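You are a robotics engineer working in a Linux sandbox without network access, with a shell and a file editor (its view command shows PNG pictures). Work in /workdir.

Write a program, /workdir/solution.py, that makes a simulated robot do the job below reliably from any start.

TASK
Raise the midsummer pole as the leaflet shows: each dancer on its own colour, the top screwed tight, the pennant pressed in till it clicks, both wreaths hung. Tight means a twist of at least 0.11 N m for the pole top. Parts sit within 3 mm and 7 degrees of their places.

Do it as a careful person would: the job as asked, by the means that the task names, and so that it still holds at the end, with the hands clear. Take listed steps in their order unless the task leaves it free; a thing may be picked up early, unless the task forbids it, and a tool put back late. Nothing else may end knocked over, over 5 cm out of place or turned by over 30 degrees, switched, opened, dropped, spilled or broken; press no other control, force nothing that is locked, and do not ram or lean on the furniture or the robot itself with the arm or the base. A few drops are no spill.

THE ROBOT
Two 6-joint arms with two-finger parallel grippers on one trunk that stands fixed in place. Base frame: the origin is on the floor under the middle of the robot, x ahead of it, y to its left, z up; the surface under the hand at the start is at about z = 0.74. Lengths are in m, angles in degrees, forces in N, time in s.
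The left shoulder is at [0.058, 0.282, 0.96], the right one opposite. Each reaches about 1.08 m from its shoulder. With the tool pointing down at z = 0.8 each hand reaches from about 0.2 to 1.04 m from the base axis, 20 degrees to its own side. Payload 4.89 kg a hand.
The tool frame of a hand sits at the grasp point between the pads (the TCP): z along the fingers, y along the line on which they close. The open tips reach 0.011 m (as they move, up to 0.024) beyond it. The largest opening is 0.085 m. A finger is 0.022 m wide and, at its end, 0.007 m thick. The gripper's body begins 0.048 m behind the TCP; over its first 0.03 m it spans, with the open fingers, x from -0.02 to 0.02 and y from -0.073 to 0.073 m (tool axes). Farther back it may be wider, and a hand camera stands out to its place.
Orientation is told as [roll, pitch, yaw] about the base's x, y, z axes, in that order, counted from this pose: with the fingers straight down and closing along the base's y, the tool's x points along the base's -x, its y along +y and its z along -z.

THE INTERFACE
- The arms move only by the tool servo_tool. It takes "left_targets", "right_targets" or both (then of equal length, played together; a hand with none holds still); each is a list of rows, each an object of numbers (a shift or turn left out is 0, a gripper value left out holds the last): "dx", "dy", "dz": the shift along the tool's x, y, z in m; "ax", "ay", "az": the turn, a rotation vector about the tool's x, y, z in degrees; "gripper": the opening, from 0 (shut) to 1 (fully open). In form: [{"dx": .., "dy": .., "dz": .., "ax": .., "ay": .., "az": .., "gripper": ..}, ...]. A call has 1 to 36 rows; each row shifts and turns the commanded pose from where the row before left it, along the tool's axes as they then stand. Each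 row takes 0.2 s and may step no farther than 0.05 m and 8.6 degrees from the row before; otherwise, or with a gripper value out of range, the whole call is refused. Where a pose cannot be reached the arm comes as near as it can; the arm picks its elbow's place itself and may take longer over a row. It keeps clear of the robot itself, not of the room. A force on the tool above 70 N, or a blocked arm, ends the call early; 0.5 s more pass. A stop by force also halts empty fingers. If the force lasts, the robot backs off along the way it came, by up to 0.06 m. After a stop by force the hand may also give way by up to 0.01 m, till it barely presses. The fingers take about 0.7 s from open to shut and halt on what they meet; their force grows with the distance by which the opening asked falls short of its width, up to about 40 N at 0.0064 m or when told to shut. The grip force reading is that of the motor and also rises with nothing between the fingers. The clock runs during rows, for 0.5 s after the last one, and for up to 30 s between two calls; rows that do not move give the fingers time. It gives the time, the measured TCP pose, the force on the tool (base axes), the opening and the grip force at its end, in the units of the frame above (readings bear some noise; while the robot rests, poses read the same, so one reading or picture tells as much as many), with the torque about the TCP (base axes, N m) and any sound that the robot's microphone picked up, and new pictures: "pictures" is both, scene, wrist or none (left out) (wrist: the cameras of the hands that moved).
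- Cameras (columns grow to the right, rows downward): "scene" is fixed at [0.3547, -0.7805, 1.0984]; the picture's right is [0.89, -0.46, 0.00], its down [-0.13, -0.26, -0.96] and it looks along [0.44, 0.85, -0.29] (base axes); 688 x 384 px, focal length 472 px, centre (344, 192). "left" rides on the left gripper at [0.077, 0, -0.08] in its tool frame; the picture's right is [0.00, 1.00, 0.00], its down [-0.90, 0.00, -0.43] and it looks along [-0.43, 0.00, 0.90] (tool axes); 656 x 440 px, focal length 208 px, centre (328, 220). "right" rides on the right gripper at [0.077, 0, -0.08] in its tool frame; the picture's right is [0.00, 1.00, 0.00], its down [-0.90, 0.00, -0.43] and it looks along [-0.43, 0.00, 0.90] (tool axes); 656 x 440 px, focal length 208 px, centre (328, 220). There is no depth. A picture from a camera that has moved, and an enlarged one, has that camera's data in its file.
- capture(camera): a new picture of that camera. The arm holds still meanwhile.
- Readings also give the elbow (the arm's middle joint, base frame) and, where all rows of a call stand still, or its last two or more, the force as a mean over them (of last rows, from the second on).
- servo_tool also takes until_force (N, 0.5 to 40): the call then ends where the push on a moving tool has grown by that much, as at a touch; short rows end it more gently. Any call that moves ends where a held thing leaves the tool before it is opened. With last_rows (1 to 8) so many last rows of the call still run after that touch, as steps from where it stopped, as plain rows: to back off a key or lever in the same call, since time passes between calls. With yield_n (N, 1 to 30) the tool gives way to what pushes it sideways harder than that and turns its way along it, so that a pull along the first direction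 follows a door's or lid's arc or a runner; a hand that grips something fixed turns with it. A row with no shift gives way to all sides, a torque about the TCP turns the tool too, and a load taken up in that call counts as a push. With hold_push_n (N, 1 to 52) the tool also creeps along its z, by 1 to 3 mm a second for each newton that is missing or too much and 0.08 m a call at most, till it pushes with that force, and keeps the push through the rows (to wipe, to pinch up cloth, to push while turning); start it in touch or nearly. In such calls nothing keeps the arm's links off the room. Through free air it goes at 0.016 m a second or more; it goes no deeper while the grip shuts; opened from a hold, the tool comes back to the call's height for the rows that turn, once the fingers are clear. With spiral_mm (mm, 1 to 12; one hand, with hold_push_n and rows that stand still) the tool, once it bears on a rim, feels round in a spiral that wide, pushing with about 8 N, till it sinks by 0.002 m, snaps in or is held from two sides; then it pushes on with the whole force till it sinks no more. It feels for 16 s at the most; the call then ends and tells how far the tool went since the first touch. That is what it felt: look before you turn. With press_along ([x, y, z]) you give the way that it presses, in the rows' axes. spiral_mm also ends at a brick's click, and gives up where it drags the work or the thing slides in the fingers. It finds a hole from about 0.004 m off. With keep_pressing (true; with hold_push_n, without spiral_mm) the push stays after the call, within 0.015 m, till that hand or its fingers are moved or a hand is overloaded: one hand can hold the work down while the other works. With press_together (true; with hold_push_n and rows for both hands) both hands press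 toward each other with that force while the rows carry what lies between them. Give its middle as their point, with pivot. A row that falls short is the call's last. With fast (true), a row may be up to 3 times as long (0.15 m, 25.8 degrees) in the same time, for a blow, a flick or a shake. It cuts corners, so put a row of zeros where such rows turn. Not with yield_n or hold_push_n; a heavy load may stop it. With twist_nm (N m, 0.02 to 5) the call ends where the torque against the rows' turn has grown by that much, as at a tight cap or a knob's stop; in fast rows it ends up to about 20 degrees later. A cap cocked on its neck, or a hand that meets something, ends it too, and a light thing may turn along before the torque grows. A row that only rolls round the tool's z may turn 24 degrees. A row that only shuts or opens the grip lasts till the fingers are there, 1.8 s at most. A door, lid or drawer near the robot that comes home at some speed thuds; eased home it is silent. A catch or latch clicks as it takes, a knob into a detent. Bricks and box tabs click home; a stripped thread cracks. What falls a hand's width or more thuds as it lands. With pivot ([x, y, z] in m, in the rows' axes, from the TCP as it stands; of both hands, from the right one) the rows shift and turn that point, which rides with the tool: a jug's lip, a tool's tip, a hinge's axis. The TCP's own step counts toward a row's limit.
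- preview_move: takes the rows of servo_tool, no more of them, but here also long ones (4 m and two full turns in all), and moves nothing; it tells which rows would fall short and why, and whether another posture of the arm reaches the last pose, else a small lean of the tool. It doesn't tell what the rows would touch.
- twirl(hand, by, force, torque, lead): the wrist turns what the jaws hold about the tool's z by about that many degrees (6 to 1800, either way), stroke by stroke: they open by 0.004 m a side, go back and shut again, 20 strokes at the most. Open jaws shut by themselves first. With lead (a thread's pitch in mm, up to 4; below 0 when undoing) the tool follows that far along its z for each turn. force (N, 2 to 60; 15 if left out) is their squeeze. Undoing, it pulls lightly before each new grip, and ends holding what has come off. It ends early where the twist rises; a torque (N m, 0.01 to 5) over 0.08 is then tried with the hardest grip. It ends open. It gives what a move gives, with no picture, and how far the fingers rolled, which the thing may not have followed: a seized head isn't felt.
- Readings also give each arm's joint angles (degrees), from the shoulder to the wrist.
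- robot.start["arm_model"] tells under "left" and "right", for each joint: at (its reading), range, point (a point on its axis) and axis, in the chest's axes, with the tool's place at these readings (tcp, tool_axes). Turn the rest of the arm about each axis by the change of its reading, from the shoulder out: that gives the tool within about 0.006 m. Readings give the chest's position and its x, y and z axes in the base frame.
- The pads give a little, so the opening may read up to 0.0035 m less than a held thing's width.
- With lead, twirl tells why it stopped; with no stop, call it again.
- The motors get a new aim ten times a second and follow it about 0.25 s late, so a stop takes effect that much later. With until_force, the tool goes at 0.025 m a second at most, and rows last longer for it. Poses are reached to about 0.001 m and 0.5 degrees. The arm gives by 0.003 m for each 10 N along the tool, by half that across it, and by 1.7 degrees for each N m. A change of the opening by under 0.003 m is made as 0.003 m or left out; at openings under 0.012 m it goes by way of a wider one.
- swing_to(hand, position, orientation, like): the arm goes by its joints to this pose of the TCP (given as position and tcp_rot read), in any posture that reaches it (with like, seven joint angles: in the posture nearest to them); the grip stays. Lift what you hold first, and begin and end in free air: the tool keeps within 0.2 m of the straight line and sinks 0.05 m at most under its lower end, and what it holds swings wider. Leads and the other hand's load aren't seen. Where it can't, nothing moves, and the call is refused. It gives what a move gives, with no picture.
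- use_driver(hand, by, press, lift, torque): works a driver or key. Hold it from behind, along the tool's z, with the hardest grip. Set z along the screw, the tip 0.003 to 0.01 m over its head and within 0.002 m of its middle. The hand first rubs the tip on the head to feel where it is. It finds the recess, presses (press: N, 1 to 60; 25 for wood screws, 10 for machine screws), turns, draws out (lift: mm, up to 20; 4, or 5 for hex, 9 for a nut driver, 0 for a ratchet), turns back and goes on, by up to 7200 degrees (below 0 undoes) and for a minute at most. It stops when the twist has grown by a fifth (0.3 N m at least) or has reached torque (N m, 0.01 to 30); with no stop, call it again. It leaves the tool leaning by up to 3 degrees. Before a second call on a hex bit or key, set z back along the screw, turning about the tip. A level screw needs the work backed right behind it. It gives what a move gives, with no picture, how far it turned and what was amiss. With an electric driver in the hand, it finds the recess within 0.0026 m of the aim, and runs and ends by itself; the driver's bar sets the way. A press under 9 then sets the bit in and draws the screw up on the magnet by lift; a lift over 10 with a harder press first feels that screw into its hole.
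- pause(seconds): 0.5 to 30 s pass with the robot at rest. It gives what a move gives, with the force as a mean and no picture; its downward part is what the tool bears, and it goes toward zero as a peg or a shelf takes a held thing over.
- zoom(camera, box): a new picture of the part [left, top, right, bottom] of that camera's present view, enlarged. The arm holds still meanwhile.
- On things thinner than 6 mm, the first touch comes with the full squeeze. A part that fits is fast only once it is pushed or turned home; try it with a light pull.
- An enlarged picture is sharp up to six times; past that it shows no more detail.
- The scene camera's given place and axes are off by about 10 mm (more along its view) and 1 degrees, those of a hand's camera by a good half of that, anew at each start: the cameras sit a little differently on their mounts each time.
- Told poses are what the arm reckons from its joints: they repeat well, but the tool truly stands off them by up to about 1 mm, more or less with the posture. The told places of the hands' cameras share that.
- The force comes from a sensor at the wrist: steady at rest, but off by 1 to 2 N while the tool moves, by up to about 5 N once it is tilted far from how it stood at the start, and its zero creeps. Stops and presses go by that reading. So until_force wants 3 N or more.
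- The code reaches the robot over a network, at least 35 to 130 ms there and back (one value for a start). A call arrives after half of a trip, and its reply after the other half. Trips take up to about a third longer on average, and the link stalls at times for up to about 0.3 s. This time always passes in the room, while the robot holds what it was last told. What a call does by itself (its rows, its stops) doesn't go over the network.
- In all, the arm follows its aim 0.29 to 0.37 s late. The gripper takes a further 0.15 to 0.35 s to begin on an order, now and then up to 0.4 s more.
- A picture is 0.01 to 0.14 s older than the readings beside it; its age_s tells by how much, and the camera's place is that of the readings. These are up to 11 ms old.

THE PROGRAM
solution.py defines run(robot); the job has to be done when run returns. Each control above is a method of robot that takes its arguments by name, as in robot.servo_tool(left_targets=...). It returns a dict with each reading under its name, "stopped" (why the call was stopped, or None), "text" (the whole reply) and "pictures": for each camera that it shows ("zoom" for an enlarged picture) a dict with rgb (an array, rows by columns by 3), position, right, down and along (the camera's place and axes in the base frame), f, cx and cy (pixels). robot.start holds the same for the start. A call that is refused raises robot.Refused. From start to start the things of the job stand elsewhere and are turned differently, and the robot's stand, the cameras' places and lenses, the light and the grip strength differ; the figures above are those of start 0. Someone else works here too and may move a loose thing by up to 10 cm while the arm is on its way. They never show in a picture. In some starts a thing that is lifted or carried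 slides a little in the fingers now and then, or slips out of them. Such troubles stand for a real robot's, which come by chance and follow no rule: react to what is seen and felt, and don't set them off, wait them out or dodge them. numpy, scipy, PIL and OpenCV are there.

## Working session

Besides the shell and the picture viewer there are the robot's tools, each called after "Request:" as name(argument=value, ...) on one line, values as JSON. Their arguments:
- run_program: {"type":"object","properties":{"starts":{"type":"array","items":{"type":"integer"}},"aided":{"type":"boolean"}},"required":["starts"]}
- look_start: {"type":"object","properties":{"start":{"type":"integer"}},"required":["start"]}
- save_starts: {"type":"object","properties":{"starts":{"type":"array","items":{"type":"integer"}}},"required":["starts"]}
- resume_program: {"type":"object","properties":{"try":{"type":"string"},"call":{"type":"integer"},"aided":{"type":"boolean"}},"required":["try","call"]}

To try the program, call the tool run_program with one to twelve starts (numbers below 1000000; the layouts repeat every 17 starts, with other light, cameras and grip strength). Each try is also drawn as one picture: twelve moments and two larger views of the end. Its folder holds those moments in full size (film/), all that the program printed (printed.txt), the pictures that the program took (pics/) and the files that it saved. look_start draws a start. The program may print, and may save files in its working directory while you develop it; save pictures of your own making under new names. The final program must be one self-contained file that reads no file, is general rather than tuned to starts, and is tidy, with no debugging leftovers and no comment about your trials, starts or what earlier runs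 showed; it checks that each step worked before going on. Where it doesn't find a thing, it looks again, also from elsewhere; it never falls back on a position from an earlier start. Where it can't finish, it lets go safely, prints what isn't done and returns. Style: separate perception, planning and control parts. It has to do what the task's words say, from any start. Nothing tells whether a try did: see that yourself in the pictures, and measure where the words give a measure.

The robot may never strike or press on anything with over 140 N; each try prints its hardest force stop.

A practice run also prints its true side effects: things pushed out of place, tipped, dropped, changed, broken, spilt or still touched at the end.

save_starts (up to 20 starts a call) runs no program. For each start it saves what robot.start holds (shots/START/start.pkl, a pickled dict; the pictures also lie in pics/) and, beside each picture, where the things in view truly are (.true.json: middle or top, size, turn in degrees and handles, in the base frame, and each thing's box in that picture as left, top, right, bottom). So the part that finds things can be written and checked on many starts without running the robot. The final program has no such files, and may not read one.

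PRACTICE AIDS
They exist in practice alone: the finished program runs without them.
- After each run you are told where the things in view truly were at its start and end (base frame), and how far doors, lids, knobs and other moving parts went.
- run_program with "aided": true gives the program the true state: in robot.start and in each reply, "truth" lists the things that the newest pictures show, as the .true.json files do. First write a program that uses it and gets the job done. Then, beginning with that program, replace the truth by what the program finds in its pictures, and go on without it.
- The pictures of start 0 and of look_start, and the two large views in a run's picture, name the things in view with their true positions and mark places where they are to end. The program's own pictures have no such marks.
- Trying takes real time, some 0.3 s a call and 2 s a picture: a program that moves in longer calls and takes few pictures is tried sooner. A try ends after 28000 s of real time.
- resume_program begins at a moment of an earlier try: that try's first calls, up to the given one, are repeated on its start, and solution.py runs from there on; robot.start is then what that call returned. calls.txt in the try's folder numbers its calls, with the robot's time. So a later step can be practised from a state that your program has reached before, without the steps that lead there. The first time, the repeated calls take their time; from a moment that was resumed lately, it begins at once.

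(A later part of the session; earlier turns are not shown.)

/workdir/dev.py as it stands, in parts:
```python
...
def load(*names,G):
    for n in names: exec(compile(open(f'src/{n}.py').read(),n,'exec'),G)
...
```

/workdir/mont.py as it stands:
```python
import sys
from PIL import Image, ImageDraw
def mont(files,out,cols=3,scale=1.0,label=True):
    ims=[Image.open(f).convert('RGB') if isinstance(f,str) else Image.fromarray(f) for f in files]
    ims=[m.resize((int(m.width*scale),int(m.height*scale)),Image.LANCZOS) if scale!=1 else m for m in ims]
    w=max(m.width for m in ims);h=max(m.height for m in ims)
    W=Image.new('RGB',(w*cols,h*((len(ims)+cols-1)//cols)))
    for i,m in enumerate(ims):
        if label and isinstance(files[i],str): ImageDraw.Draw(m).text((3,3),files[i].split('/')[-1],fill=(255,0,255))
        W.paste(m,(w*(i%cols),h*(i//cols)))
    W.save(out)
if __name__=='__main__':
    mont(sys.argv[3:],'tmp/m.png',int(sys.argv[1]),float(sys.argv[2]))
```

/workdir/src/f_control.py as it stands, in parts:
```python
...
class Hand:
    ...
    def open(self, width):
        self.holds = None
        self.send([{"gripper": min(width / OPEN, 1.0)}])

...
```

```bash
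cd /workdir; ls runs | tr '\n' ' '; python3 - <<'E'
import pickle
L=pickle.load(open('runs/016_start0/log.pkl','rb'))['log']
for i in list(range(328,346))+list(range(400,416,2))+list(range(450,460)):
    n,k,o=L[i]
    print(i,n,{a:b for a,b in k.items() if 'targets' not in a}, o.get('left_moment'),o.get('right_moment'),o.get('left_tcp_rot'),o.get('right_tcp_rot'),o.get('left_gripper_force'),o.get('right_gripper_force'))
print(L[331][2]['text'])
E
```

```text
002_start0 003_start0 004_start0 005_start0 006_start0 007_start0 008_start0 009_start0 010_start0 011_start0 012_start0 012_start1 012_start2 012_start3 012_start4 012_start5 012_start6 012_start7 012_start8 013_start10 013_start11 013_start12 013_start13 013_start14 013_start15 013_start16 013_start9 014_start0 015_start0 015_start1 015_start3 015_start5 016_start0 016_start2 016_start4 016_start6 328 servo_tool {} [0.07, -0.07, 0.02] [-0.05, -0.11, -0.21] [-0.4, 0.1, 142.1] [-0.3, -69.9, 34.4] 0.1 40.0
329 servo_tool {} [0.04, -0.04, 0.0] [-0.02, -0.08, -0.17] [-0.3, 0.1, 142.0] [-0.2, -69.9, 34.4] 39.7 39.9
330 servo_tool {'hold_push_n': 3, 'twist_nm': 0.06} [0.02, -0.03, -0.03] [-0.02, -0.17, -0.1] [-0.1, -0.3, -11.7] [-0.3, -70.0, 34.6] 39.4 39.6
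331 servo_tool {} [0.03, -0.06, -0.02] [-0.05, -0.14, -0.16] [-0.2, -0.4, -11.1] [-0.4, -70.0, 34.6] 40.0 39.8
332 servo_tool {'hold_push_n': 3, 'twist_nm': 0.06} [0.07, -0.04, -0.04] [0.0, -0.15, -0.14] [-0.1, -0.3, -15.1] [-0.3, -70.0, 34.6] 40.4 39.4
333 servo_tool {} [0.11, 0.03, -0.01] [-0.02, -0.19, -0.17] [-0.1, -0.3, -14.4] [-0.3, -70.0, 34.5] 39.8 38.9
334 servo_tool {'hold_push_n': 3, 'twist_nm': 0.06} [0.12, -0.15, -0.05] [-0.07, -0.07, -0.09] [-0.1, -0.3, -17.0] [-0.2, -70.0, 34.6] 39.7 39.7
335 servo_tool {} [0.0, -0.04, -0.04] [0.0, -0.16, -0.15] [-0.1, -0.3, -15.9] [-0.3, -70.0, 34.5] 40.0 39.5
336 servo_tool {'hold_push_n': 3, 'twist_nm': 0.06} [-0.01, 0.01, -0.06] [-0.08, -0.14, -0.11] [-0.1, -0.3, -18.2] [-0.2, -70.0, 34.6] 39.3 39.8
337 servo_tool {} [0.1, 0.01, -0.02] [-0.1, -0.11, -0.18] [-0.1, -0.3, -17.7] [-0.3, -69.9, 34.5] 39.9 39.3
338 servo_tool {'hold_push_n': 3, 'twist_nm': 0.06} [0.07, 0.03, -0.05] [-0.08, -0.11, -0.1] [-0.1, -0.3, -18.9] [-0.2, -69.9, 34.6] 40.1 40.4
339 servo_tool {} [0.0, -0.03, -0.06] [0.01, -0.1, -0.13] [-0.1, -0.3, -18.7] [-0.3, -69.9, 34.5] 39.7 39.6
340 servo_tool {'hold_push_n': 3, 'twist_nm': 0.06} [0.13, 0.02, -0.09] [-0.03, -0.14, -0.07] [-0.1, -0.3, -20.6] [-0.2, -69.9, 34.5] 39.8 39.7
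341 servo_tool {} [0.07, -0.02, -0.05] [0.01, -0.15, -0.15] [-0.1, -0.3, -20.0] [-0.2, -69.9, 34.5] 40.2 39.6
342 servo_tool {'hold_push_n': 3, 'twist_nm': 0.06} [0.12, -0.01, -0.09] [-0.04, -0.07, -0.1] [-0.1, -0.3, -21.2] [-0.2, -69.9, 34.5] 39.2 39.6
343 servo_tool {} [0.01, -0.08, -0.06] [0.04, -0.06, -0.11] [-0.1, -0.3, -20.8] [-0.2, -69.9, 34.5] 39.8 39.2
344 servo_tool {'hold_push_n': 3, 'twist_nm': 0.06} [0.05, 0.01, -0.08] [-0.01, -0.11, -0.12] [-0.1, -0.3, -22.1] [-0.2, -69.9, 34.5] 39.3 39.9
345 servo_tool {} [0.1, 0.02, -0.06] [-0.01, -0.09, -0.15] [-0.1, -0.3, -21.8] [-0.2, -69.9, 34.5] 39.5 39.9
400 servo_tool {'hold_push_n': 3, 'twist_nm': 0.06} [0.04, 0.14, -0.22] [0.25, -0.33, 0.05] [0.2, 0.0, -40.8] [-0.1, -69.9, 34.7] 39.9 39.6
402 servo_tool {'hold_push_n': 3, 'twist_nm': 0.06} [-0.05, 0.12, -0.21] [0.27, -0.25, 0.05] [0.2, 0.0, -41.4] [-0.2, -69.9, 34.8] 40.1 39.2
404 servo_tool {'hold_push_n': 3, 'twist_nm': 0.06} [0.01, 0.16, -0.22] [0.06, -0.3, 0.03] [0.2, 0.0, -41.9] [-0.1, -69.9, 34.7] 39.8 40.0
406 servo_tool {'hold_push_n': 3, 'twist_nm': 0.06} [0.15, -0.05, -0.24] [-0.16, 0.02, 0.05] [0.2, 0.0, -43.6] [-0.2, -69.9, 34.8] 40.0 40.1
408 servo_tool {} [0.11, -0.06, 0.02] [-0.03, -0.12, -0.16] [0.2, 0.0, -41.8] [-0.3, -69.9, 34.5] 0.1 39.4
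410 servo_tool {} [0.05, 0.0, 0.01] [-0.01, -0.12, -0.14] [-0.1, 0.0, 141.7] [-0.2, -69.9, 34.5] 0.0 39.9
412 servo_tool {} [0.04, -0.04, 0.0] [-0.02, -0.12, -0.16] [-0.1, 0.0, 140.0] [-0.3, -69.9, 34.5] 0.0 39.7
414 servo_tool {} [-0.04, -0.09, -0.17] [-0.01, -0.03, -0.02] [0.0, 0.0, 140.1] [-0.5, -69.9, 34.9] 39.9 40.0
450 servo_tool {} [0.17, 0.15, -0.08] [-0.01, -0.24, -0.11] [0.0, -0.5, 126.0] [-0.1, -69.9, 34.5] 40.0 40.1
451 servo_tool {'hold_push_n': 3, 'twist_nm': 0.06} [0.05, 0.02, -0.37] [0.01, -0.13, 0.17] [0.0, -0.5, 123.6] [-0.2, -69.9, 35.0] 39.5 39.6
452 servo_tool {} [0.2, -0.29, -0.15] [-0.2, 0.17, -0.02] [0.0, -0.5, 124.8] [-0.2, -69.9, 34.7] 39.6 40.1
453 servo_tool {'hold_push_n': 3, 'twist_nm': 0.06} [0.0, -0.07, -0.36] [-0.02, -0.08, 0.12] [0.0, -0.5, 122.7] [-0.2, -69.9, 35.0] 39.8 39.5
454 servo_tool {} [-0.04, 0.08, -0.24] [0.07, -0.16, 0.01] [0.0, -0.5, 123.4] [-0.3, -69.9, 34.8] 40.1 39.6
455 servo_tool {'hold_push_n': 3, 'twist_nm': 0.06} [0.03, 0.02, -0.38] [-0.02, -0.08, 0.13] [0.0, -0.5, 121.7] [-0.2, -69.9, 35.0] 39.7 40.0
456 servo_tool {} [0.17, -0.26, -0.18] [-0.21, 0.16, -0.07] [0.0, -0.5, 122.3] [-0.2, -69.9, 34.7] 40.1 39.6
457 servo_tool {'hold_push_n': 3, 'twist_nm': 0.06} [0.06, -0.01, -0.41] [-0.04, -0.06, 0.2] [0.0, -0.5, 120.4] [-0.2, -69.9, 35.1] 39.7 39.3
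458 servo_tool {} [0.23, -0.2, -0.17] [-0.25, 0.1, 0.01] [0.0, -0.6, 121.2] [-0.2, -69.9, 34.8] 40.5 39.7
459 servo_tool {'hold_push_n': 3, 'twist_nm': 0.06} [0.17, -0.07, -0.39] [-0.02, -0.1, 0.24] [0.0, -0.5, 118.5] [-0.3, -69.9, 35.1] 39.3 39.4
time: 771.1
left_position: [0.7114, 0.0692, 0.9527]
left_tcp_rot: [-0.2, -0.4, -11.1]
left_wrist_force: [0.0, -0.7, 0.1]
left_mean force: [0.2, -0.9, 0.29]
left_moment: [0.03, -0.06, -0.02]
left_opening: 0.024
left_gripper_force: 40.0
left_joint angles: [17.8, 36.0, 0.0, 70.3, 106.6, 89.9, 6.7]
left_elbow: [0.295, 0.3373, 1.304]
right_position: [0.7003, 0.0618, 0.8641]
right_tcp_rot: [-0.4, -70.0, 34.6]
right_wrist_force: [-1.9, 1.5, -0.3]
right_mean force: [-1.89, 1.67, -0.33]
right_moment: [-0.05, -0.14, -0.16]
right_opening: 0.0209
right_gripper_force: 39.8
right_joint angles: [24.6, 55.0, 0.0, 98.4, 223.1, 81.0, -3.5]
right_elbow: [0.3739, -0.2691, 1.2039]
left joints allow a turn about the tool's z of: [180.0, -160.0]
chest position: [0.0, -0.0001, 0.9601]
chest axes: [[1.0, 0.0, 0.0], [0.0, 1.0, 0.0], [0.0, 0.0, 1.0]]
```

```bash
cd /workdir; awk '$1>=1040 && $1<=1110' runs/016_start0/trace.txt | cut -c1-150 | head -70
```

```text
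1040 1688.3     ~ seat top sup 0.70 sc 0.92 at [734.0 71.2 924.4] d [0.1 0.1 -0.0] [0.1 -0.1 -0.0]
1045 1695.7     trim [728.4 71.4 1024.1] ->  err[0.0 0.0 1.0] 0.1
1046 1696.8     feel [-0.0 0.1 -23.0]  0.002 -> 1 at[728.2 71.6 1023.9] F[-0.3 0.5 -0.1] M[-0.07 -0.04 -0.01] w6.0
1047 1714.6       !! ['the right tool went since the first touch: [0.0003, -0.0021, 0.0001]']
1047 1714.6     spiral [-1.1 2.3 -1000.0] ->  at[728.8 69.5 1024.1] F[0.1 0.3 6.7] M[0.00 -0.02 0.00] w6.0
1051 1719.8     ~ hand pennant sup 0.68 sc 0.12 at [743.6 69.3 991.5] d [-9.5 -0.7 3.9] [0.4 -13.6 1.3]
1052 1719.8     ~ seat top sup 0.76 sc 0.90 at [732.8 71.7 924.4] d [-1.1 0.5 -0.0] [0.0 -0.2 -0.0]
1053 1724.9     trim [727.5 72.1 1028.0] ->  err[-0.2 -0.3 0.0] 0.2
1054 1726.4     feel [0.1 0.1 -23.0]  0.002 -> 1 at[727.2 72.1 1025.0] F[0.3 -0.5 0.9] M[0.05 0.07 0.02] w6.0
1055 1743.8       !! ['the right tool went since the first touch: [0.0009, 0.0012, 0.0]']
1055 1743.8     spiral [2.7 2.9 -1000.0] ->  at[728.1 73.1 1025.1] F[-0.2 -0.4 7.6] M[0.03 0.07 0.00] w6.0
1059 1749.0     ~ hand pennant sup 0.96 sc 0.05 at [728.6 71.8 993.9] d [4.3 0.6 -1.0] [-0.6 4.5 1.6]
1060 1749.0     ~ seat top sup 0.81 sc 0.92 at [734.1 71.2 924.4] d [1.3 -0.5 -0.0] [0.1 -0.0 0.0]
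1064 1756.8     trim [728.5 71.2 1026.8] ->  err[0.1 -0.1 0.2] 0.3
1065 1758.7     feel [0.1 0.1 -23.0]  0.002 -> 1 at[728.5 71.0 1018.6] F[0.0 0.0 0.3] M[0.00 0.01 0.01] w6.0
1066 1776.2       !! ['the right tool went since the first touch: [0.0011, -0.0011, -0.0004]']
1066 1776.2     spiral [3.5 4.5 -1000.0] ->  at[729.3 70.2 1015.0] F[0.2 0.2 9.1] M[0.01 0.09 -0.01] w6.0
1070 1781.7     ~ hand pennant sup 0.90 sc -0.08 at [729.7 71.1 995.1] d [4.7 0.1 -2.4] [-0.0 7.8 1.2]
1071 1781.7     ~ seat top sup 0.81 sc 0.91 at [734.1 71.2 924.4] d [-0.0 -0.0 -0.0] [-0.2 -0.1 -0.0]
1075 1789.6     trim [729.3 71.5 1024.5] ->  err[-0.5 0.4 -0.2] 0.4
1076 1790.8     feel [0.1 0.0 -23.0]  0.002 -> 1 at[728.8 72.0 1024.0] F[0.0 -0.3 0.9] M[0.02 0.01 0.01] w6.0
1077 1808.2       !! ['the right tool went since the first touch: [0.0013, 0.0014, -0.0001]']
1077 1808.2     spiral [6.1 0.3 -1000.0] ->  at[730.0 73.9 1023.8] F[-0.6 -0.3 9.0] M[0.01 -0.12 0.00] w6.0
1081 1813.4     ~ hand pennant sup 0.94 sc -0.01 at [737.2 70.4 989.3] d [-2.9 -0.2 4.3] [0.5 -7.2 -0.2]
1082 1813.4     ~ seat top sup 0.75 sc 0.91 at [734.0 71.3 924.4] d [-0.1 0.1 -0.0] [-0.0 -0.0 -0.0]
1086 1821.1     trim [730.2 72.5 1028.8] ->  err[0.8 -0.6 -0.5] 0.1
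1087 1822.7     feel [0.1 -0.0 -23.0]  0.002 -> 1 at[730.8 71.9 1024.6] F[0.0 0.1 1.0] M[-0.02 0.02 0.02] w6.0
1088 1840.0       !! ['the right tool went since the first touch: [0.0016, 0.0014, 0.0]']
1088 1840.0     spiral [6.2 -0.2 -1000.0] ->  at[732.3 73.4 1024.5] F[-0.2 -0.3 8.2] M[0.00 0.06 0.01] w6.0
1093 1846.4     ~ hand pennant sup 0.96 sc -0.04 at [733.8 70.8 993.5] d [0.1 0.1 -0.0] [0.1 0.0 0.1]
1094 1846.4     ~ seat top sup 0.79 sc 0.90 at [733.8 71.1 924.4] d [-0.2 -0.2 -0.0] [-0.0 -0.1 -0.0]
1098 1852.8     trim [729.8 70.2 1028.8] ->  err[-0.2 -0.5 0.1] 0.4
1099 1854.4     feel [0.2 -0.0 -23.0]  0.002 -> 1 at[729.6 69.9 1024.6] F[-0.1 0.1 1.0] M[-0.02 0.01 0.02] w6.0
1100 1871.8       !! ['the right tool went since the first touch: [0.0015, 0.0012, 0.0001]']
1100 1871.8     spiral [8.7 -0.7 -1000.0] ->  at[731.0 71.1 1024.6] F[-0.5 -0.4 7.5] M[-0.01 0.01 0.01] w6.0
1102 1875.3     MISHAP the pennant does not go in
1102 1875.3 empty_hands
1102 1875.3   set_down right  [812.2 -209.4 745.3]
1104 1882.2     travel right [812.2 -209.4 836.8] ->  lean 0 roll -5
1105 1882.2     ~ hand pennant sup 0.96 sc -0.03 at [810.8 -209.9 790.0] d [-0.1 0.2 -0.0] [-0.1 0.0 0.2]
1109 1888.3     trim [809.2 -210.4 814.1] ->  err[0.8 -0.1 0.1] 0.4
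1110 1889.8     feel [-0.0 -0.0 -26.0]  0.002 -> 1 at[809.5 -210.4 809.2] F[-0.7 0.0 0.7] M[0.01 0.04 0.01] w6.0
```

```bash
cd /workdir; awk '$1>=580 && $1<=702' runs/016_start6/trace.txt | grep -v "~ find" | cut -c1-150 | head -90
```

```text
 581  951.4     feel [-0.0 -0.0 -55.0]  -> 0 at[812.0 -109.7 793.1] F[0.1 0.2 0.2] M[-0.01 0.00 0.01] w22.0
 582  952.9     shut ->  at[812.0 -109.7 793.2] F[0.2 0.4 0.2] M[-0.04 0.06 0.01] w6.0
 582  952.9   lift right pennant 
 583  955.4     feel [0.0 0.0 32.0]  -> 0 at[811.7 -109.6 825.2] F[0.1 -0.1 -0.7] M[0.01 0.00 -0.02] w6.0
 583  955.4   insert right  [711.0 68.0 1010.3]
 585  963.1     travel right [711.3 67.7 1051.9] ->  lean 1 roll -63
 586  963.1     ~ hand pennant sup 0.97 sc 0.44 at [711.0 65.3 1006.0] d [2.6 0.1 -2.2] [0.2 0.9 0.5]
 587  963.1     ~ level foot sup 0.46 sc 0.71 at [710.7 68.1 740.2] d [0.2 -1.5 0.0] [0.0 0.0 1.3]
 587  963.1     MISHAP the foot is not where it was
 587  963.1 empty_hands
 587  963.1   set_down right  [812.2 -109.6 745.1]
 588  970.8     travel right [812.2 -109.5 836.6] ->  lean 0 roll 3
 589  970.8     ~ hand pennant sup 0.83 sc 0.23 at [810.6 -109.7 790.3] d [-0.4 -0.0 -0.0] [-0.0 -0.0 0.0]
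 593  976.6     trim [813.4 -109.6 813.1] ->  err[-0.2 0.7 -0.2] 0.6
 594  977.8     feel [-0.0 -0.0 -26.0]  0.002 -> 1 at[813.1 -108.8 811.1] F[0.4 -0.2 0.7] M[0.01 0.06 -0.02] w6.0
 595  985.2       !! ['the right tool went since the first touch: [-0.0024, -0.0016, -0.019]', 'stopped in row 2 (right hand): it sank and bears again
 595  985.2     spiral [-0.0 -0.0 -1000.0] ->  at[810.8 -110.4 792.1] F[0.4 0.1 1.1] M[0.01 0.05 0.03] w6.0
 598  989.2     ~ level pennant sup 0.64 sc 0.85 at [812.2 -109.7 745.1] d [0.0 -0.1 -0.0] [-0.0 -0.0 2.2]
 598  989.2 take_stock
 598  989.2   survey 
 599  993.3     travel right [700.0 -330.0 1100.0] ->  lean 16 roll -4
 602  997.1     travel right [700.0 -70.0 1100.0] ->  lean 16 roll 20
 606 1005.0     travel left [700.0 190.0 1100.0] ->  lean 16 roll -9
 609 1008.9     travel left [700.0 470.0 1100.0] ->  lean 16 roll 18
 611 1008.9   forget_moved 
 611 1008.9   seek   
 611 1008.9 fit_in pennant carry(4.0 right w6 c0.0 tilt0 sp16 goal[709 68 963])
 611 1008.9   grasp right pennant carry(4.0 right w6 c0.0 tilt0 sp16 goal[709 68 963])
 613 1025.2     travel right [812.2 -109.6 847.6] ->  lean 0 roll 0
 615 1026.5     ~ level pennant sup 0.81 sc 0.82 at [812.3 -109.7 745.1] d [0.1 -0.0 -0.0] [-0.0 -0.0 0.0]
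 617 1031.5     feel [0.0 -0.1 -55.0]  -> 0 at[812.2 -109.6 792.2] F[0.0 -0.2 0.2] M[0.03 -0.01 0.03] w22.0
 618 1032.8     shut ->  at[812.2 -109.6 792.3] F[0.2 -0.1 0.3] M[0.02 0.00 0.02] w6.0
 618 1032.8   lift right pennant 
 619 1035.3     feel [0.0 0.0 32.0]  -> 0 at[812.1 -109.4 824.9] F[0.1 -0.4 -0.3] M[0.06 0.01 0.00] w6.0
 619 1035.3   insert right  [708.7 67.5 1010.2]
 620 1041.0     travel right [708.6 67.3 1050.9] ->  lean 0 roll 18
 621 1041.0     ~ hand pennant sup 0.86 sc 0.21 at [707.1 67.4 1003.4] d [1.1 0.0 0.0] [0.4 0.0 0.2]
 622 1041.0     ~ level foot sup 0.99 sc 0.96 at [710.6 68.0 740.2] d [0.2 -0.3 0.0] [0.0 -0.0 -0.0]
 624 1043.5     ~ hand pennant sup 0.85 sc 0.19 at [708.3 67.1 992.4] d [0.1 0.0 -0.0] [0.1 0.0 0.1]
 625 1043.5     ~ seat top sup 0.88 sc 0.91 at [710.8 67.9 924.2] d [1.9 0.4 0.0] [-0.3 -0.1 -0.0]
 629 1049.7     trim [711.7 67.6 1028.9] ->  err[0.4 0.2 -0.7] 0.4
 630 1052.2     feel [0.1 0.0 -23.0]  0.002 -> 1 at[712.1 67.8 1016.0] F[0.1 -0.2 1.2] M[-0.01 -0.02 0.03] w6.0
 631 1069.6       !! ['the right tool went since the first touch: [0.0012, 0.001, -0.0012]']
 631 1069.6     spiral [2.8 1.3 -1000.0] ->  at[713.7 68.6 1014.5] F[-0.2 -0.7 7.5] M[-0.07 0.05 -0.02] w6.0
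 635 1074.9     ~ hand pennant sup 0.97 sc 0.25 at [710.4 67.2 996.0] d [0.8 -0.0 -3.5] [-0.5 -0.4 -1.8]
 636 1074.9     ~ seat top sup 0.88 sc 0.92 at [712.3 68.7 924.2] d [1.5 0.8 0.0] [-0.0 -0.1 -0.0]
 638 1079.8     trim [714.0 69.0 1025.5] ->  err[-0.1 0.0 -0.4] 0.2
 639 1082.1     feel [0.1 0.0 -23.0]  0.002 -> 1 at[714.0 69.1 1014.6] F[0.4 -0.3 1.3] M[0.07 0.01 0.02] w6.0
 640 1099.4       !! ['the right tool went since the first touch: [0.0013, 0.0011, -0.0009]']
 640 1099.4     spiral [4.6 1.1 -1000.0] ->  at[715.1 70.2 1013.3] F[-0.3 -0.5 7.9] M[0.05 0.09 -0.01] w6.0
 644 1104.7     ~ hand pennant sup 1.00 sc 0.19 at [712.9 69.2 993.0] d [-0.6 0.1 -0.0] [-0.2 0.0 -2.8]
 645 1104.7     ~ seat top sup 0.84 sc 0.91 at [711.5 67.9 924.2] d [-0.8 -0.8 0.0] [-0.2 -0.3 -0.0]
 650 1112.0     trim [711.1 68.3 1025.4] ->  err[-0.3 -0.1 -0.4] 0.6
 651 1113.4     feel [0.2 -0.0 -23.0]  0.002 -> 1 at[710.8 68.0 1022.9] F[1.0 -0.3 0.6] M[0.04 0.14 0.01] w6.0
 652 1130.7       !! ['the right tool went since the first touch: [0.0007, 0.0009, 0.0]']
 652 1130.7     spiral [9.8 -2.0 -999.9] ->  at[711.4 69.2 1022.8] F[0.1 -0.7 7.1] M[0.05 0.09 0.00] w6.0
 657 1136.9     ~ hand pennant sup 1.00 sc 0.21 at [710.6 67.9 992.7] d [0.0 -0.0 -0.0] [-0.1 0.0 -0.2]
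 658 1136.9     ~ seat top sup 0.87 sc 0.91 at [711.4 68.1 924.2] d [-0.1 0.1 0.0] [0.0 -0.3 0.0]
 663 1144.2     trim [712.5 68.8 1025.4] ->  err[0.2 -0.2 -0.4] 0.2
 664 1146.6     feel [0.3 -0.0 -23.0]  0.002 -> 1 at[712.7 68.8 1013.3] F[0.8 -0.4 0.5] M[0.09 0.12 0.01] w6.0
 665 1163.9       !! ['the right tool went since the first touch: [0.0016, 0.0016, -0.0006]']
 665 1163.9     spiral [14.2 -1.8 -999.9] ->  at[714.2 70.6 1012.7] F[-0.3 -0.8 7.1] M[0.02 0.10 0.01] w6.0
 669 1169.2     ~ hand pennant sup 1.00 sc 0.08 at [707.5 68.3 997.6] d [2.8 -0.0 -4.6] [-0.1 14.4 -0.2]
 670 1169.2     ~ seat top sup 0.80 sc 0.91 at [712.9 69.3 924.2] d [1.5 1.2 0.0] [-0.2 0.0 -0.0]
 675 1179.0     trim [706.0 70.7 1020.5] ->  err[0.1 -0.6 0.9] 0.5
 676 1180.4     feel [0.3 -0.1 -23.0]  0.002 -> 1 at[706.3 70.3 1016.0] F[0.1 0.1 2.0] M[-0.05 0.09 0.01] w6.0
 677 1197.8       !! ['the right tool went since the first touch: [0.0015, 0.0009, -0.0001]']
 677 1197.8     spiral [13.8 -4.5 -999.9] ->  at[707.8 71.3 1015.7] F[0.3 -0.9 7.5] M[0.10 0.05 0.05] w6.0
 681 1202.9     ~ hand pennant sup 0.83 sc 0.26 at [720.7 70.4 992.1] d [-7.8 0.3 3.0] [0.0 -14.3 0.1]
 682 1202.9     ~ seat top sup 0.82 sc 0.89 at [711.7 68.0 924.2] d [-1.2 -1.3 0.0] [0.2 -0.1 0.0]
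 686 1211.4     trim [706.7 67.0 1023.7] ->  err[0.3 0.5 -0.6] 0.5
 687 1212.9     feel [0.4 -0.0 -23.0]  0.002 -> 1 at[706.9 67.6 1020.5] F[0.5 -0.1 0.5] M[-0.01 0.06 0.02] w6.0
 688 1230.2       !! ['the right tool went since the first touch: [0.0014, 0.0017, 0.0]']
 688 1230.2     spiral [15.2 -1.7 -999.9] ->  at[708.2 69.3 1020.4] F[0.3 -1.0 7.3] M[0.07 0.08 0.00] w6.0
 690 1233.4     MISHAP the pennant does not go in
 690 1233.4 empty_hands
 690 1233.4   set_down right  [812.3 -109.7 745.1]
 691 1238.5     travel right [812.3 -109.6 836.6] ->  lean 0 roll 0
 692 1238.5     ~ hand pennant sup 0.81 sc 0.25 at [831.1 -104.9 791.4] d [-16.2 0.2 3.3] [0.1 -14.0 0.0]
 694 1243.8     trim [804.2 -110.9 816.0] ->  err[-0.3 -0.1 0.1] 0.3
 695 1246.0     feel [-0.0 -0.0 -26.0]  0.002 -> 1 at[803.8 -111.3 804.9] F[0.8 -0.8 1.7] M[0.10 0.10 0.00] w6.0
 696 1263.5       !! ['the right tool went since the first touch: [0.0, 0.0005, -0.0037]']
 696 1263.5     spiral [-0.0 -0.0 -1000.0] ->  at[803.9 -110.7 801.0] F[-1.4 0.7 8.5] M[0.08 0.21 -0.03] w6.0
 698 1266.9     MISHAP the pennant does not go back
 698 1266.9 empty_hands
 699 1271.6   travel right [648.8 -157.6 809.0] ->  lean 14 roll 2
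 700 1274.4   feel [-0.0 -0.0 -40.0]  -> 1 at[648.8 -158.0 777.2] F[0.9 -0.2 1.2] M[0.06 0.08 0.01] w6.0
 702 1278.4 take_stock
 702 1278.4   survey 
```

```bash
cd /workdir; cat vf.py; python3 vf.py 016_start6 585 620 623 634 624 643 && ls -la tmp/m.png
```

```text
# offline access to the fits of a run:  vf.py RUN call[:index] ...
import sys,glob,pickle,numpy as np,cv2
from PIL import Image
from mont import mont
np.set_printoptions(precision=2,suppress=True,linewidth=160)
G=globals()
for _n in 'a_geometry b_mesh c_parts c2_table d_vision d2_sight e_plan'.split(): exec(compile(open(f'/workdir/src/{_n}.py').read(),_n,'exec'),G)
from dev import overlay
class Run:
    def __init__(s,name):
        s.dir=glob.glob(f'/workdir/runs/{name}*')[0] if '_' not in name else f'/workdir/runs/{name}'; s.name=name
        vars(s).update(pickle.load(open(s.dir+'/log.pkl','rb'))); s.files={}
        fs=sorted(glob.glob(s.dir+'/pics/*.png'),key=lambda f:int(f.split('/')[-1].split('_')[0])); fs=[f for f in fs if not f.split('/')[-1].startswith('000_')]
        cs=[i for i,e in enumerate(s.log) if e[0] in('zoom','capture')]; s.files=dict(zip(cs[::-1],fs[::-1]))
    def state(s,call):
        return next(e[2] for e in s.log[call::-1] if 'left_opening' in e[2])
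    def view(s,call):
        name,k,out=s.log[call]; side=k['camera']; pic=dict(list(out['pictures'].values())[0]); pic['rgb']=np.array(Image.open(s.files[call]).convert('RGB'))
        st=s.state(call); tool=pose(st[side+'_position'],Rotation.from_euler('xyz',st[side+'_tcp_rot'],degrees=True).as_matrix()@DOWN)
        v=View(pic,tool@s.mounts[side],s.colours[side]); v.tool=tool; v.side=side; v.in_hand=[(fingers_model(st[side+'_opening']),tool)]; v.screens=v.in_hand; v.raw=pic['rgb']
        return v
    def of(s,f):
        v=s.view(f['call']); v.screens=v.in_hand+[(PARTS[n].model,T) for n,T in f['screens'] if n]; return v
    def at(s,call): return [f for f in s.fits if f['call']==call]
def show(v,name,frame,reach=None,gamma=.6):
    keep=v.rgb; v.rgb=np.clip(keep,0,9)**gamma; v2=v.blurred
    img=overlay(G,v,[(PARTS[name].model,frame)],1,None,None); v.rgb=keep
    if reach:
        _,e,_,me=match(v,PARTS[name].model,frame,reach)
        for u in e[me>0]: cv2.circle(img,(int(u[0]),int(u[1])),1,(0,255,255),-1)
    return img
if __name__=='__main__':
    ims=[]
    for a in sys.argv[1:]:
        if 'start' in a: R=Run(a); continue
        c,_,i=a.partition(':'); fs=R.at(int(c)-1)      # numbers as in trace.txt
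        if not fs: ims.append(R.view(int(c)-1).raw); continue
        f=fs[int(i or 0)]; ims.append(show(R.of(f),f['name'],f['out'],.001))
    mont(ims,'/workdir/tmp/m.png',2 if len(ims)<5 else 3,1 if len(ims)<5 else .75)Traceback (most recent call last):
  File "/workdir/vf.py", line 37, in <module>
    if not fs: ims.append(R.view(int(c)-1).raw); continue
                          ~~~~~~^^^^^^^^^^
  File "/workdir/vf.py", line 18, in view
    name,k,out=s.log[call]; side=k['camera']; pic=dict(list(out['pictures'].values())[0]); pic['rgb']=np.array(Image.open(s.files[call]).convert('RGB'))
                                 ~^^^^^^^^^^
KeyError: 'camera'
```

```bash
cd /workdir; python3 vf.py 016_start6 586 621 624 635 625 644 && ls -la tmp/m.png
```

```text
-rw-r--r-- 1 agent agent 1536654 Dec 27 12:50 tmp/m.png
```

View /workdir/tmp/m.png

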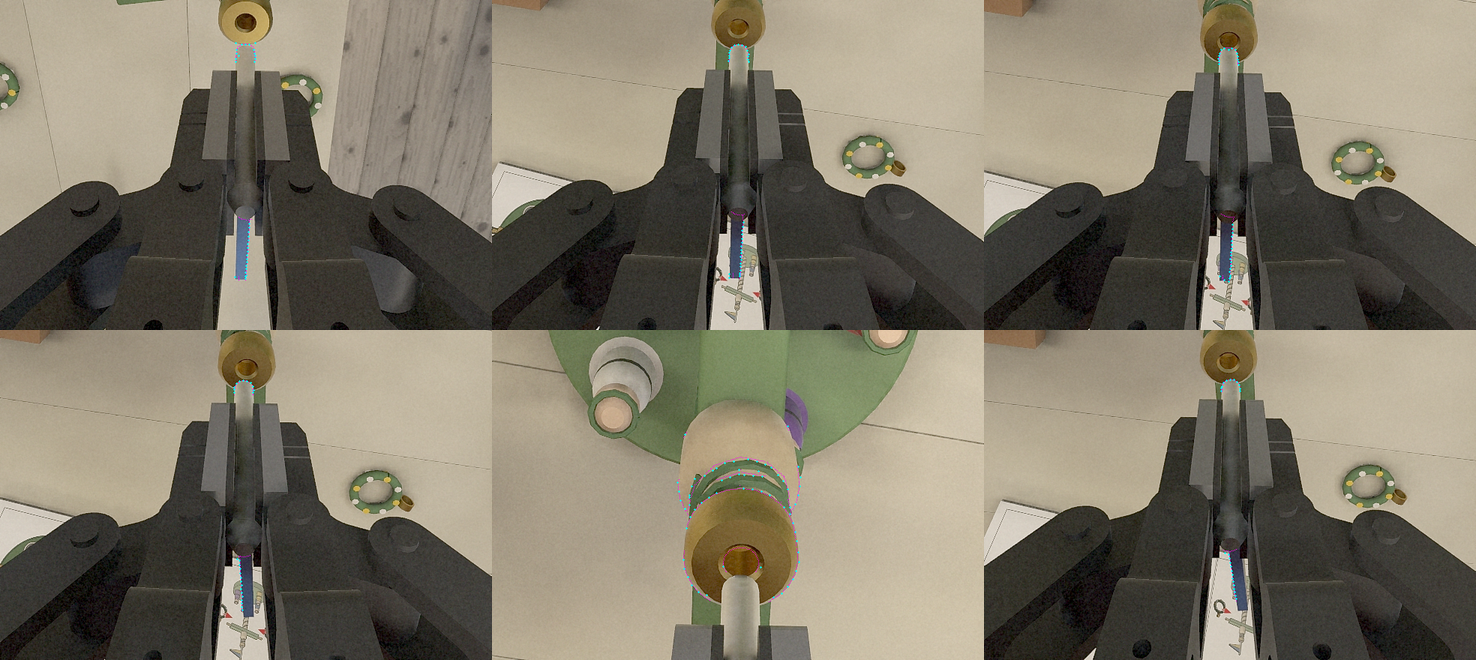

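```bash
cd /workdir; awk '$1>=1020 && $1<=1040' runs/016_start0/trace.txt | cut -c1-150 | grep -v "~ find"; echo; awk '$1>=615 && $1<=810' runs/016_start2/trace.txt | cut -c1-150 | grep -E "hand penn|feel|spiral|MISH|shut|seat pen|!!" | head -60; python3 - <<'E'
import pickle
L=pickle.load(open('runs/014_start0/log.pkl','rb'))
L=L['log'] if isinstance(L,dict) else L
for i,(n,k,o) in enumerate(L):
    if n=='servo_tool' and abs(o['right_opening']-.006)<.001 or 'snap' in str(o.get('text')): print(i,{a:b for a,b in k.items() if 'targets' not in a},o['right_position'],o['right_wrist_force'],o['stopped'], 'snap' in o['text'])
E
```

```text
1021 1654.2   travel right [550.0 -420.0 1120.0] ->  lean 10 roll -17
1022 1654.2   ~ level foot sup 0.84 sc 0.92 at [734.0 71.3 740.3] d [-0.6 0.1 0.0] [-0.0 0.1 -9.2]
1023 1654.2   ~ seat crossbar sup 0.89 sc 0.94 at [734.0 71.5 912.3] d [-0.2 0.1 -0.0] [0.2 0.1 -1.6]
1024 1654.2   ~ seat top sup 0.86 sc 0.92 at [733.8 71.7 924.3] d [-0.5 -0.3 0.0] [0.0 0.2 -0.0]
1024 1654.2 fit_in pennant carry(3.3 right w6 c0.0 tilt0 sp16 goal[734 72 963])
1024 1654.2   grasp right pennant carry(3.3 right w6 c0.0 tilt0 sp16 goal[734 72 963])
1027 1667.0     travel right [810.7 -210.0 847.8] ->  lean 0 roll -5
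1029 1668.4     ~ level pennant sup 0.60 sc 0.84 at [812.2 -209.4 745.3] d [1.5 0.5 0.0] [-0.0 -0.0 -0.1]
1031 1674.0     feel [0.0 -0.0 -55.0]  -> 0 at[812.1 -209.0 792.9] F[0.3 0.0 0.5] M[0.00 0.05 0.01] w22.1
1032 1675.3     shut ->  at[812.0 -209.6 792.9] F[0.1 -0.9 0.5] M[0.02 0.03 0.00] w6.0
1032 1675.3   lift right pennant 
1033 1677.9     feel [0.0 0.0 32.0]  -> 0 at[811.7 -209.3 825.2] F[0.3 -0.1 0.2] M[0.02 0.07 -0.01] w6.0
1033 1677.9   insert right  [734.0 71.7 1010.4]
1035 1684.0     travel right [733.9 71.5 1051.6] ->  lean 0 roll 33
1036 1684.0     ~ hand pennant sup 0.86 sc -0.02 at [729.3 72.8 1009.5] d [5.1 0.1 -5.5] [0.0 14.4 0.1]
1037 1684.0     ~ level foot sup 0.73 sc 0.98 at [734.0 70.7 740.3] d [-0.0 -0.5 -0.0] [-0.0 0.0 -0.2]
1039 1688.3     ~ hand pennant sup 0.81 sc -0.04 at [734.7 71.3 992.6] d [0.0 -0.0 -0.0] [0.0 0.0 -0.0]
1040 1688.3     ~ seat top sup 0.70 sc 0.92 at [734.0 71.2 924.4] d [0.1 0.1 -0.0] [0.1 -0.1 -0.0]

 619 1071.3     feel [37.5 -35.4 -18.8]  -> 0 at[726.2 -36.6 863.7] F[0.3 1.5 1.1] M[0.01 0.11 -0.18] w36.3
 620 1072.9     shut ->  at[726.2 -36.5 863.7] F[0.4 1.4 0.9] M[0.00 0.11 -0.17] w20.4
 631 1096.9     feel [49.8 -13.5 -18.7]  -> 0 at[710.1 3.0 864.4] F[-0.6 0.3 1.2] M[0.03 0.15 -0.01] w35.9
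 632 1098.3     shut ->  at[710.1 3.0 864.4] F[-0.5 0.2 1.1] M[0.02 0.13 -0.02] w20.4
 640 1116.9   feel [0.1 -0.0 -64.0]  -> 0 at[724.2 0.1 956.2] F[1.3 -0.3 -0.1] M[0.06 0.23 0.02] w33.7
 641 1118.2     shut ->  at[724.2 0.1 956.2] F[0.7 -0.4 0.9] M[0.01 0.21 0.04] w25.5
 642 1119.1       !! ['stopped in row 2 (right hand): the torque grew by the amount asked; the commanded pose is now the measured one']
 644 1121.1       !! ['stopped in row 2 (right hand): the torque grew by the amount asked; the commanded pose is now the measured one']
 646 1123.1       !! ['stopped in row 2 (right hand): the torque grew by the amount asked; the commanded pose is now the measured one']
 648 1125.0       !! ['stopped in row 2 (right hand): the torque grew by the amount asked; the commanded pose is now the measured one']
 650 1127.0       !! ['stopped in row 2 (right hand): the torque grew by the amount asked; the commanded pose is now the measured one']
 652 1129.1       !! ['stopped in row 2 (right hand): the torque grew by the amount asked; the commanded pose is now the measured one']
 673 1168.0     feel [-0.0 0.0 -55.0]  -> 0 at[810.5 -159.7 792.9] F[1.4 -0.4 0.6] M[0.09 0.24 0.02] w21.5
 674 1169.4     shut ->  at[810.4 -159.7 792.9] F[1.1 -0.4 0.5] M[0.08 0.24 0.02] w5.9
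 675 1171.9     feel [0.0 0.0 32.0]  -> 0 at[810.1 -159.9 825.3] F[1.1 -0.4 0.1] M[0.09 0.21 0.02] w5.9
 677 1178.5     ~ hand pennant sup 0.83 sc 0.32 at [722.1 0.9 1004.0] d [-0.7 -0.1 -0.0] [-0.3 -0.0 -0.8]
 680 1181.0     ~ hand pennant sup 0.83 sc 0.26 at [722.6 -0.0 992.9] d [-0.0 0.1 -0.0] [-0.2 0.0 -0.2]
 686 1189.9     feel [-0.1 -0.0 -23.0]  0.002 -> 1 at[722.2 -0.4 1016.3] F[1.7 -0.2 1.8] M[0.14 0.27 0.01] w5.9
 687 1207.2       !! ['the right tool went since the first touch: [0.0009, -0.0016, -0.0006]']
 687 1207.2     spiral [-2.8 -0.3 -1000.0] ->  at[722.8 -2.0 1015.4] F[0.5 0.0 8.3] M[0.24 0.25 0.00] w5.9
 691 1212.7     ~ hand pennant sup 0.82 sc 0.09 at [722.8 1.8 992.4] d [-1.2 0.2 -0.0] [0.3 -0.0 -2.4]
 697 1221.7     feel [-0.1 0.1 -23.0]  0.002 -> 1 at[722.7 -1.1 1015.5] F[0.9 -0.7 1.4] M[0.13 0.21 0.02] w5.9
 698 1239.0       !! ['the right tool went since the first touch: [0.0008, -0.0013, -0.0004]']
 698 1239.0     spiral [-2.4 2.3 -1000.0] ->  at[723.4 -2.3 1014.8] F[1.1 0.6 8.2] M[0.18 0.33 0.02] w5.9
 702 1244.5     ~ hand pennant sup 0.88 sc 0.11 at [723.4 3.1 989.2] d [-2.2 -0.2 3.2] [-0.3 3.4 -0.0]
 706 1251.4     feel [-0.0 0.1 -23.0]  0.002 -> 1 at[721.6 -8.2 1024.5] F[1.2 -0.2 1.7] M[0.06 0.22 0.04] w5.9
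 707 1268.7       !! ['the right tool went since the first touch: [0.0009, -0.0011, 0.0]']
 707 1268.7     spiral [-1.3 5.3 -1000.0] ->  at[722.6 -9.5 1024.3] F[0.5 -0.4 8.9] M[0.08 0.17 0.02] w5.9
 711 1274.0     ~ hand pennant sup 0.94 sc 0.10 at [723.3 -0.3 992.5] d [0.0 0.0 -0.0] [-0.0 0.0 0.2]
 717 1282.2     feel [-0.0 0.2 -23.0]  0.002 -> 1 at[722.1 -5.6 1024.3] F[1.7 -0.4 0.9] M[0.08 0.27 0.03] w5.9
 718 1299.6       !! ['the right tool went since the first touch: [0.0006, -0.0015, 0.0]']
 718 1299.6     spiral [-1.9 6.8 -1000.0] ->  at[722.6 -6.8 1024.6] F[1.0 0.1 6.7] M[0.04 0.21 0.02] w5.9
 722 1304.8     ~ hand pennant sup 0.94 sc 0.10 at [722.8 0.1 992.8] d [-0.0 0.0 -0.0] [0.0 0.0 0.0]
 728 1313.2     feel [-0.0 0.2 -23.0]  0.002 -> 1 at[720.3 -7.4 1024.6] F[0.4 -0.5 1.1] M[0.09 0.11 0.01] w5.9
 729 1330.6       !! ['the right tool went since the first touch: [0.0012, -0.0021, 0.0]']
 729 1330.6     spiral [-1.5 8.8 -1000.0] ->  at[721.5 -9.5 1024.1] F[1.2 -0.1 8.7] M[0.04 0.29 0.03] w5.9
 733 1335.8     ~ hand pennant sup 0.82 sc 0.11 at [722.3 0.6 992.7] d [-0.0 0.1 -0.0] [-0.0 0.0 0.1]
 739 1344.3     feel [0.0 0.2 -23.0]  0.002 -> 1 at[722.6 -7.2 1024.6] F[0.9 -0.1 0.5] M[0.04 0.17 0.02] w5.9
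 740 1361.7       !! ['the right tool went since the first touch: [0.0009, -0.0013, 0.0]']
 740 1361.7     spiral [0.4 9.9 -1000.0] ->  at[723.6 -8.3 1024.3] F[0.9 -0.5 7.6] M[0.11 0.20 0.03] w5.9
 742 1365.0     MISHAP the pennant does not go in
 744 1371.2     ~ hand pennant sup 1.00 sc 0.07 at [814.7 -159.0 785.5] d [0.1 -0.1 0.0] [0.1 0.0 -0.1]
 749 1379.1     feel [-0.0 -0.0 -26.0]  0.002 -> 1 at[803.9 -160.0 809.5] F[1.0 0.1 1.1] M[0.03 0.16 0.01] w5.9
 750 1388.3       !! ['the right tool went since the first touch: [0.0049, 0.0003, -0.0183]', 'stopped in row 2 (right hand): it sank and bears again,
 750 1388.3     spiral [-0.0 -0.0 -1000.0] ->  at[809.1 -160.0 791.0] F[1.2 -0.3 1.1] M[0.06 0.25 0.01] w5.9
 775 1435.7     feel [-0.0 0.1 -55.0]  -> 0 at[811.8 -158.8 792.8] F[0.9 -0.8 0.4] M[0.15 0.17 0.01] w21.8
 776 1437.2     shut ->  at[811.9 -159.2 792.8] F[1.3 -1.1 0.9] M[0.14 0.21 0.02] w5.9
 777 1439.8     feel [0.0 0.0 32.0]  -> 0 at[811.6 -159.1 825.2] F[1.3 0.3 -0.2] M[0.00 0.23 0.00] w5.9
 780 1447.5     ~ hand pennant sup 0.95 sc 0.15 at [722.2 -2.8 1008.0] d [4.2 0.4 -5.3] [-0.6 14.8 -0.4]
 783 1451.7     ~ hand pennant sup 0.89 sc 0.06 at [723.3 0.7 989.2] d [-0.0 -0.0 0.0] [0.0 -0.0 -0.0]
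 790 1461.9     feel [0.0 0.0 -23.0]  0.002 -> 1 at[722.5 -4.1 1004.4] F[1.4 -1.1 1.9] M[0.04 0.25 0.07] w5.9
 803 1478.7   !! ['heard: thud']
 806 1482.6   ~ seat pennant sup 0.05 sc 0.10 at [722.8 2.9 959.4] d [0.0 -0.0 -0.0] [0.0 0.0 0.0]
 806 1482.6   MISHAP the pennant is not in its placeTraceback (most recent call last):
  File "<stdin>", line 4, in <module>
ValueError: too many values to unpack (expected 3)
```

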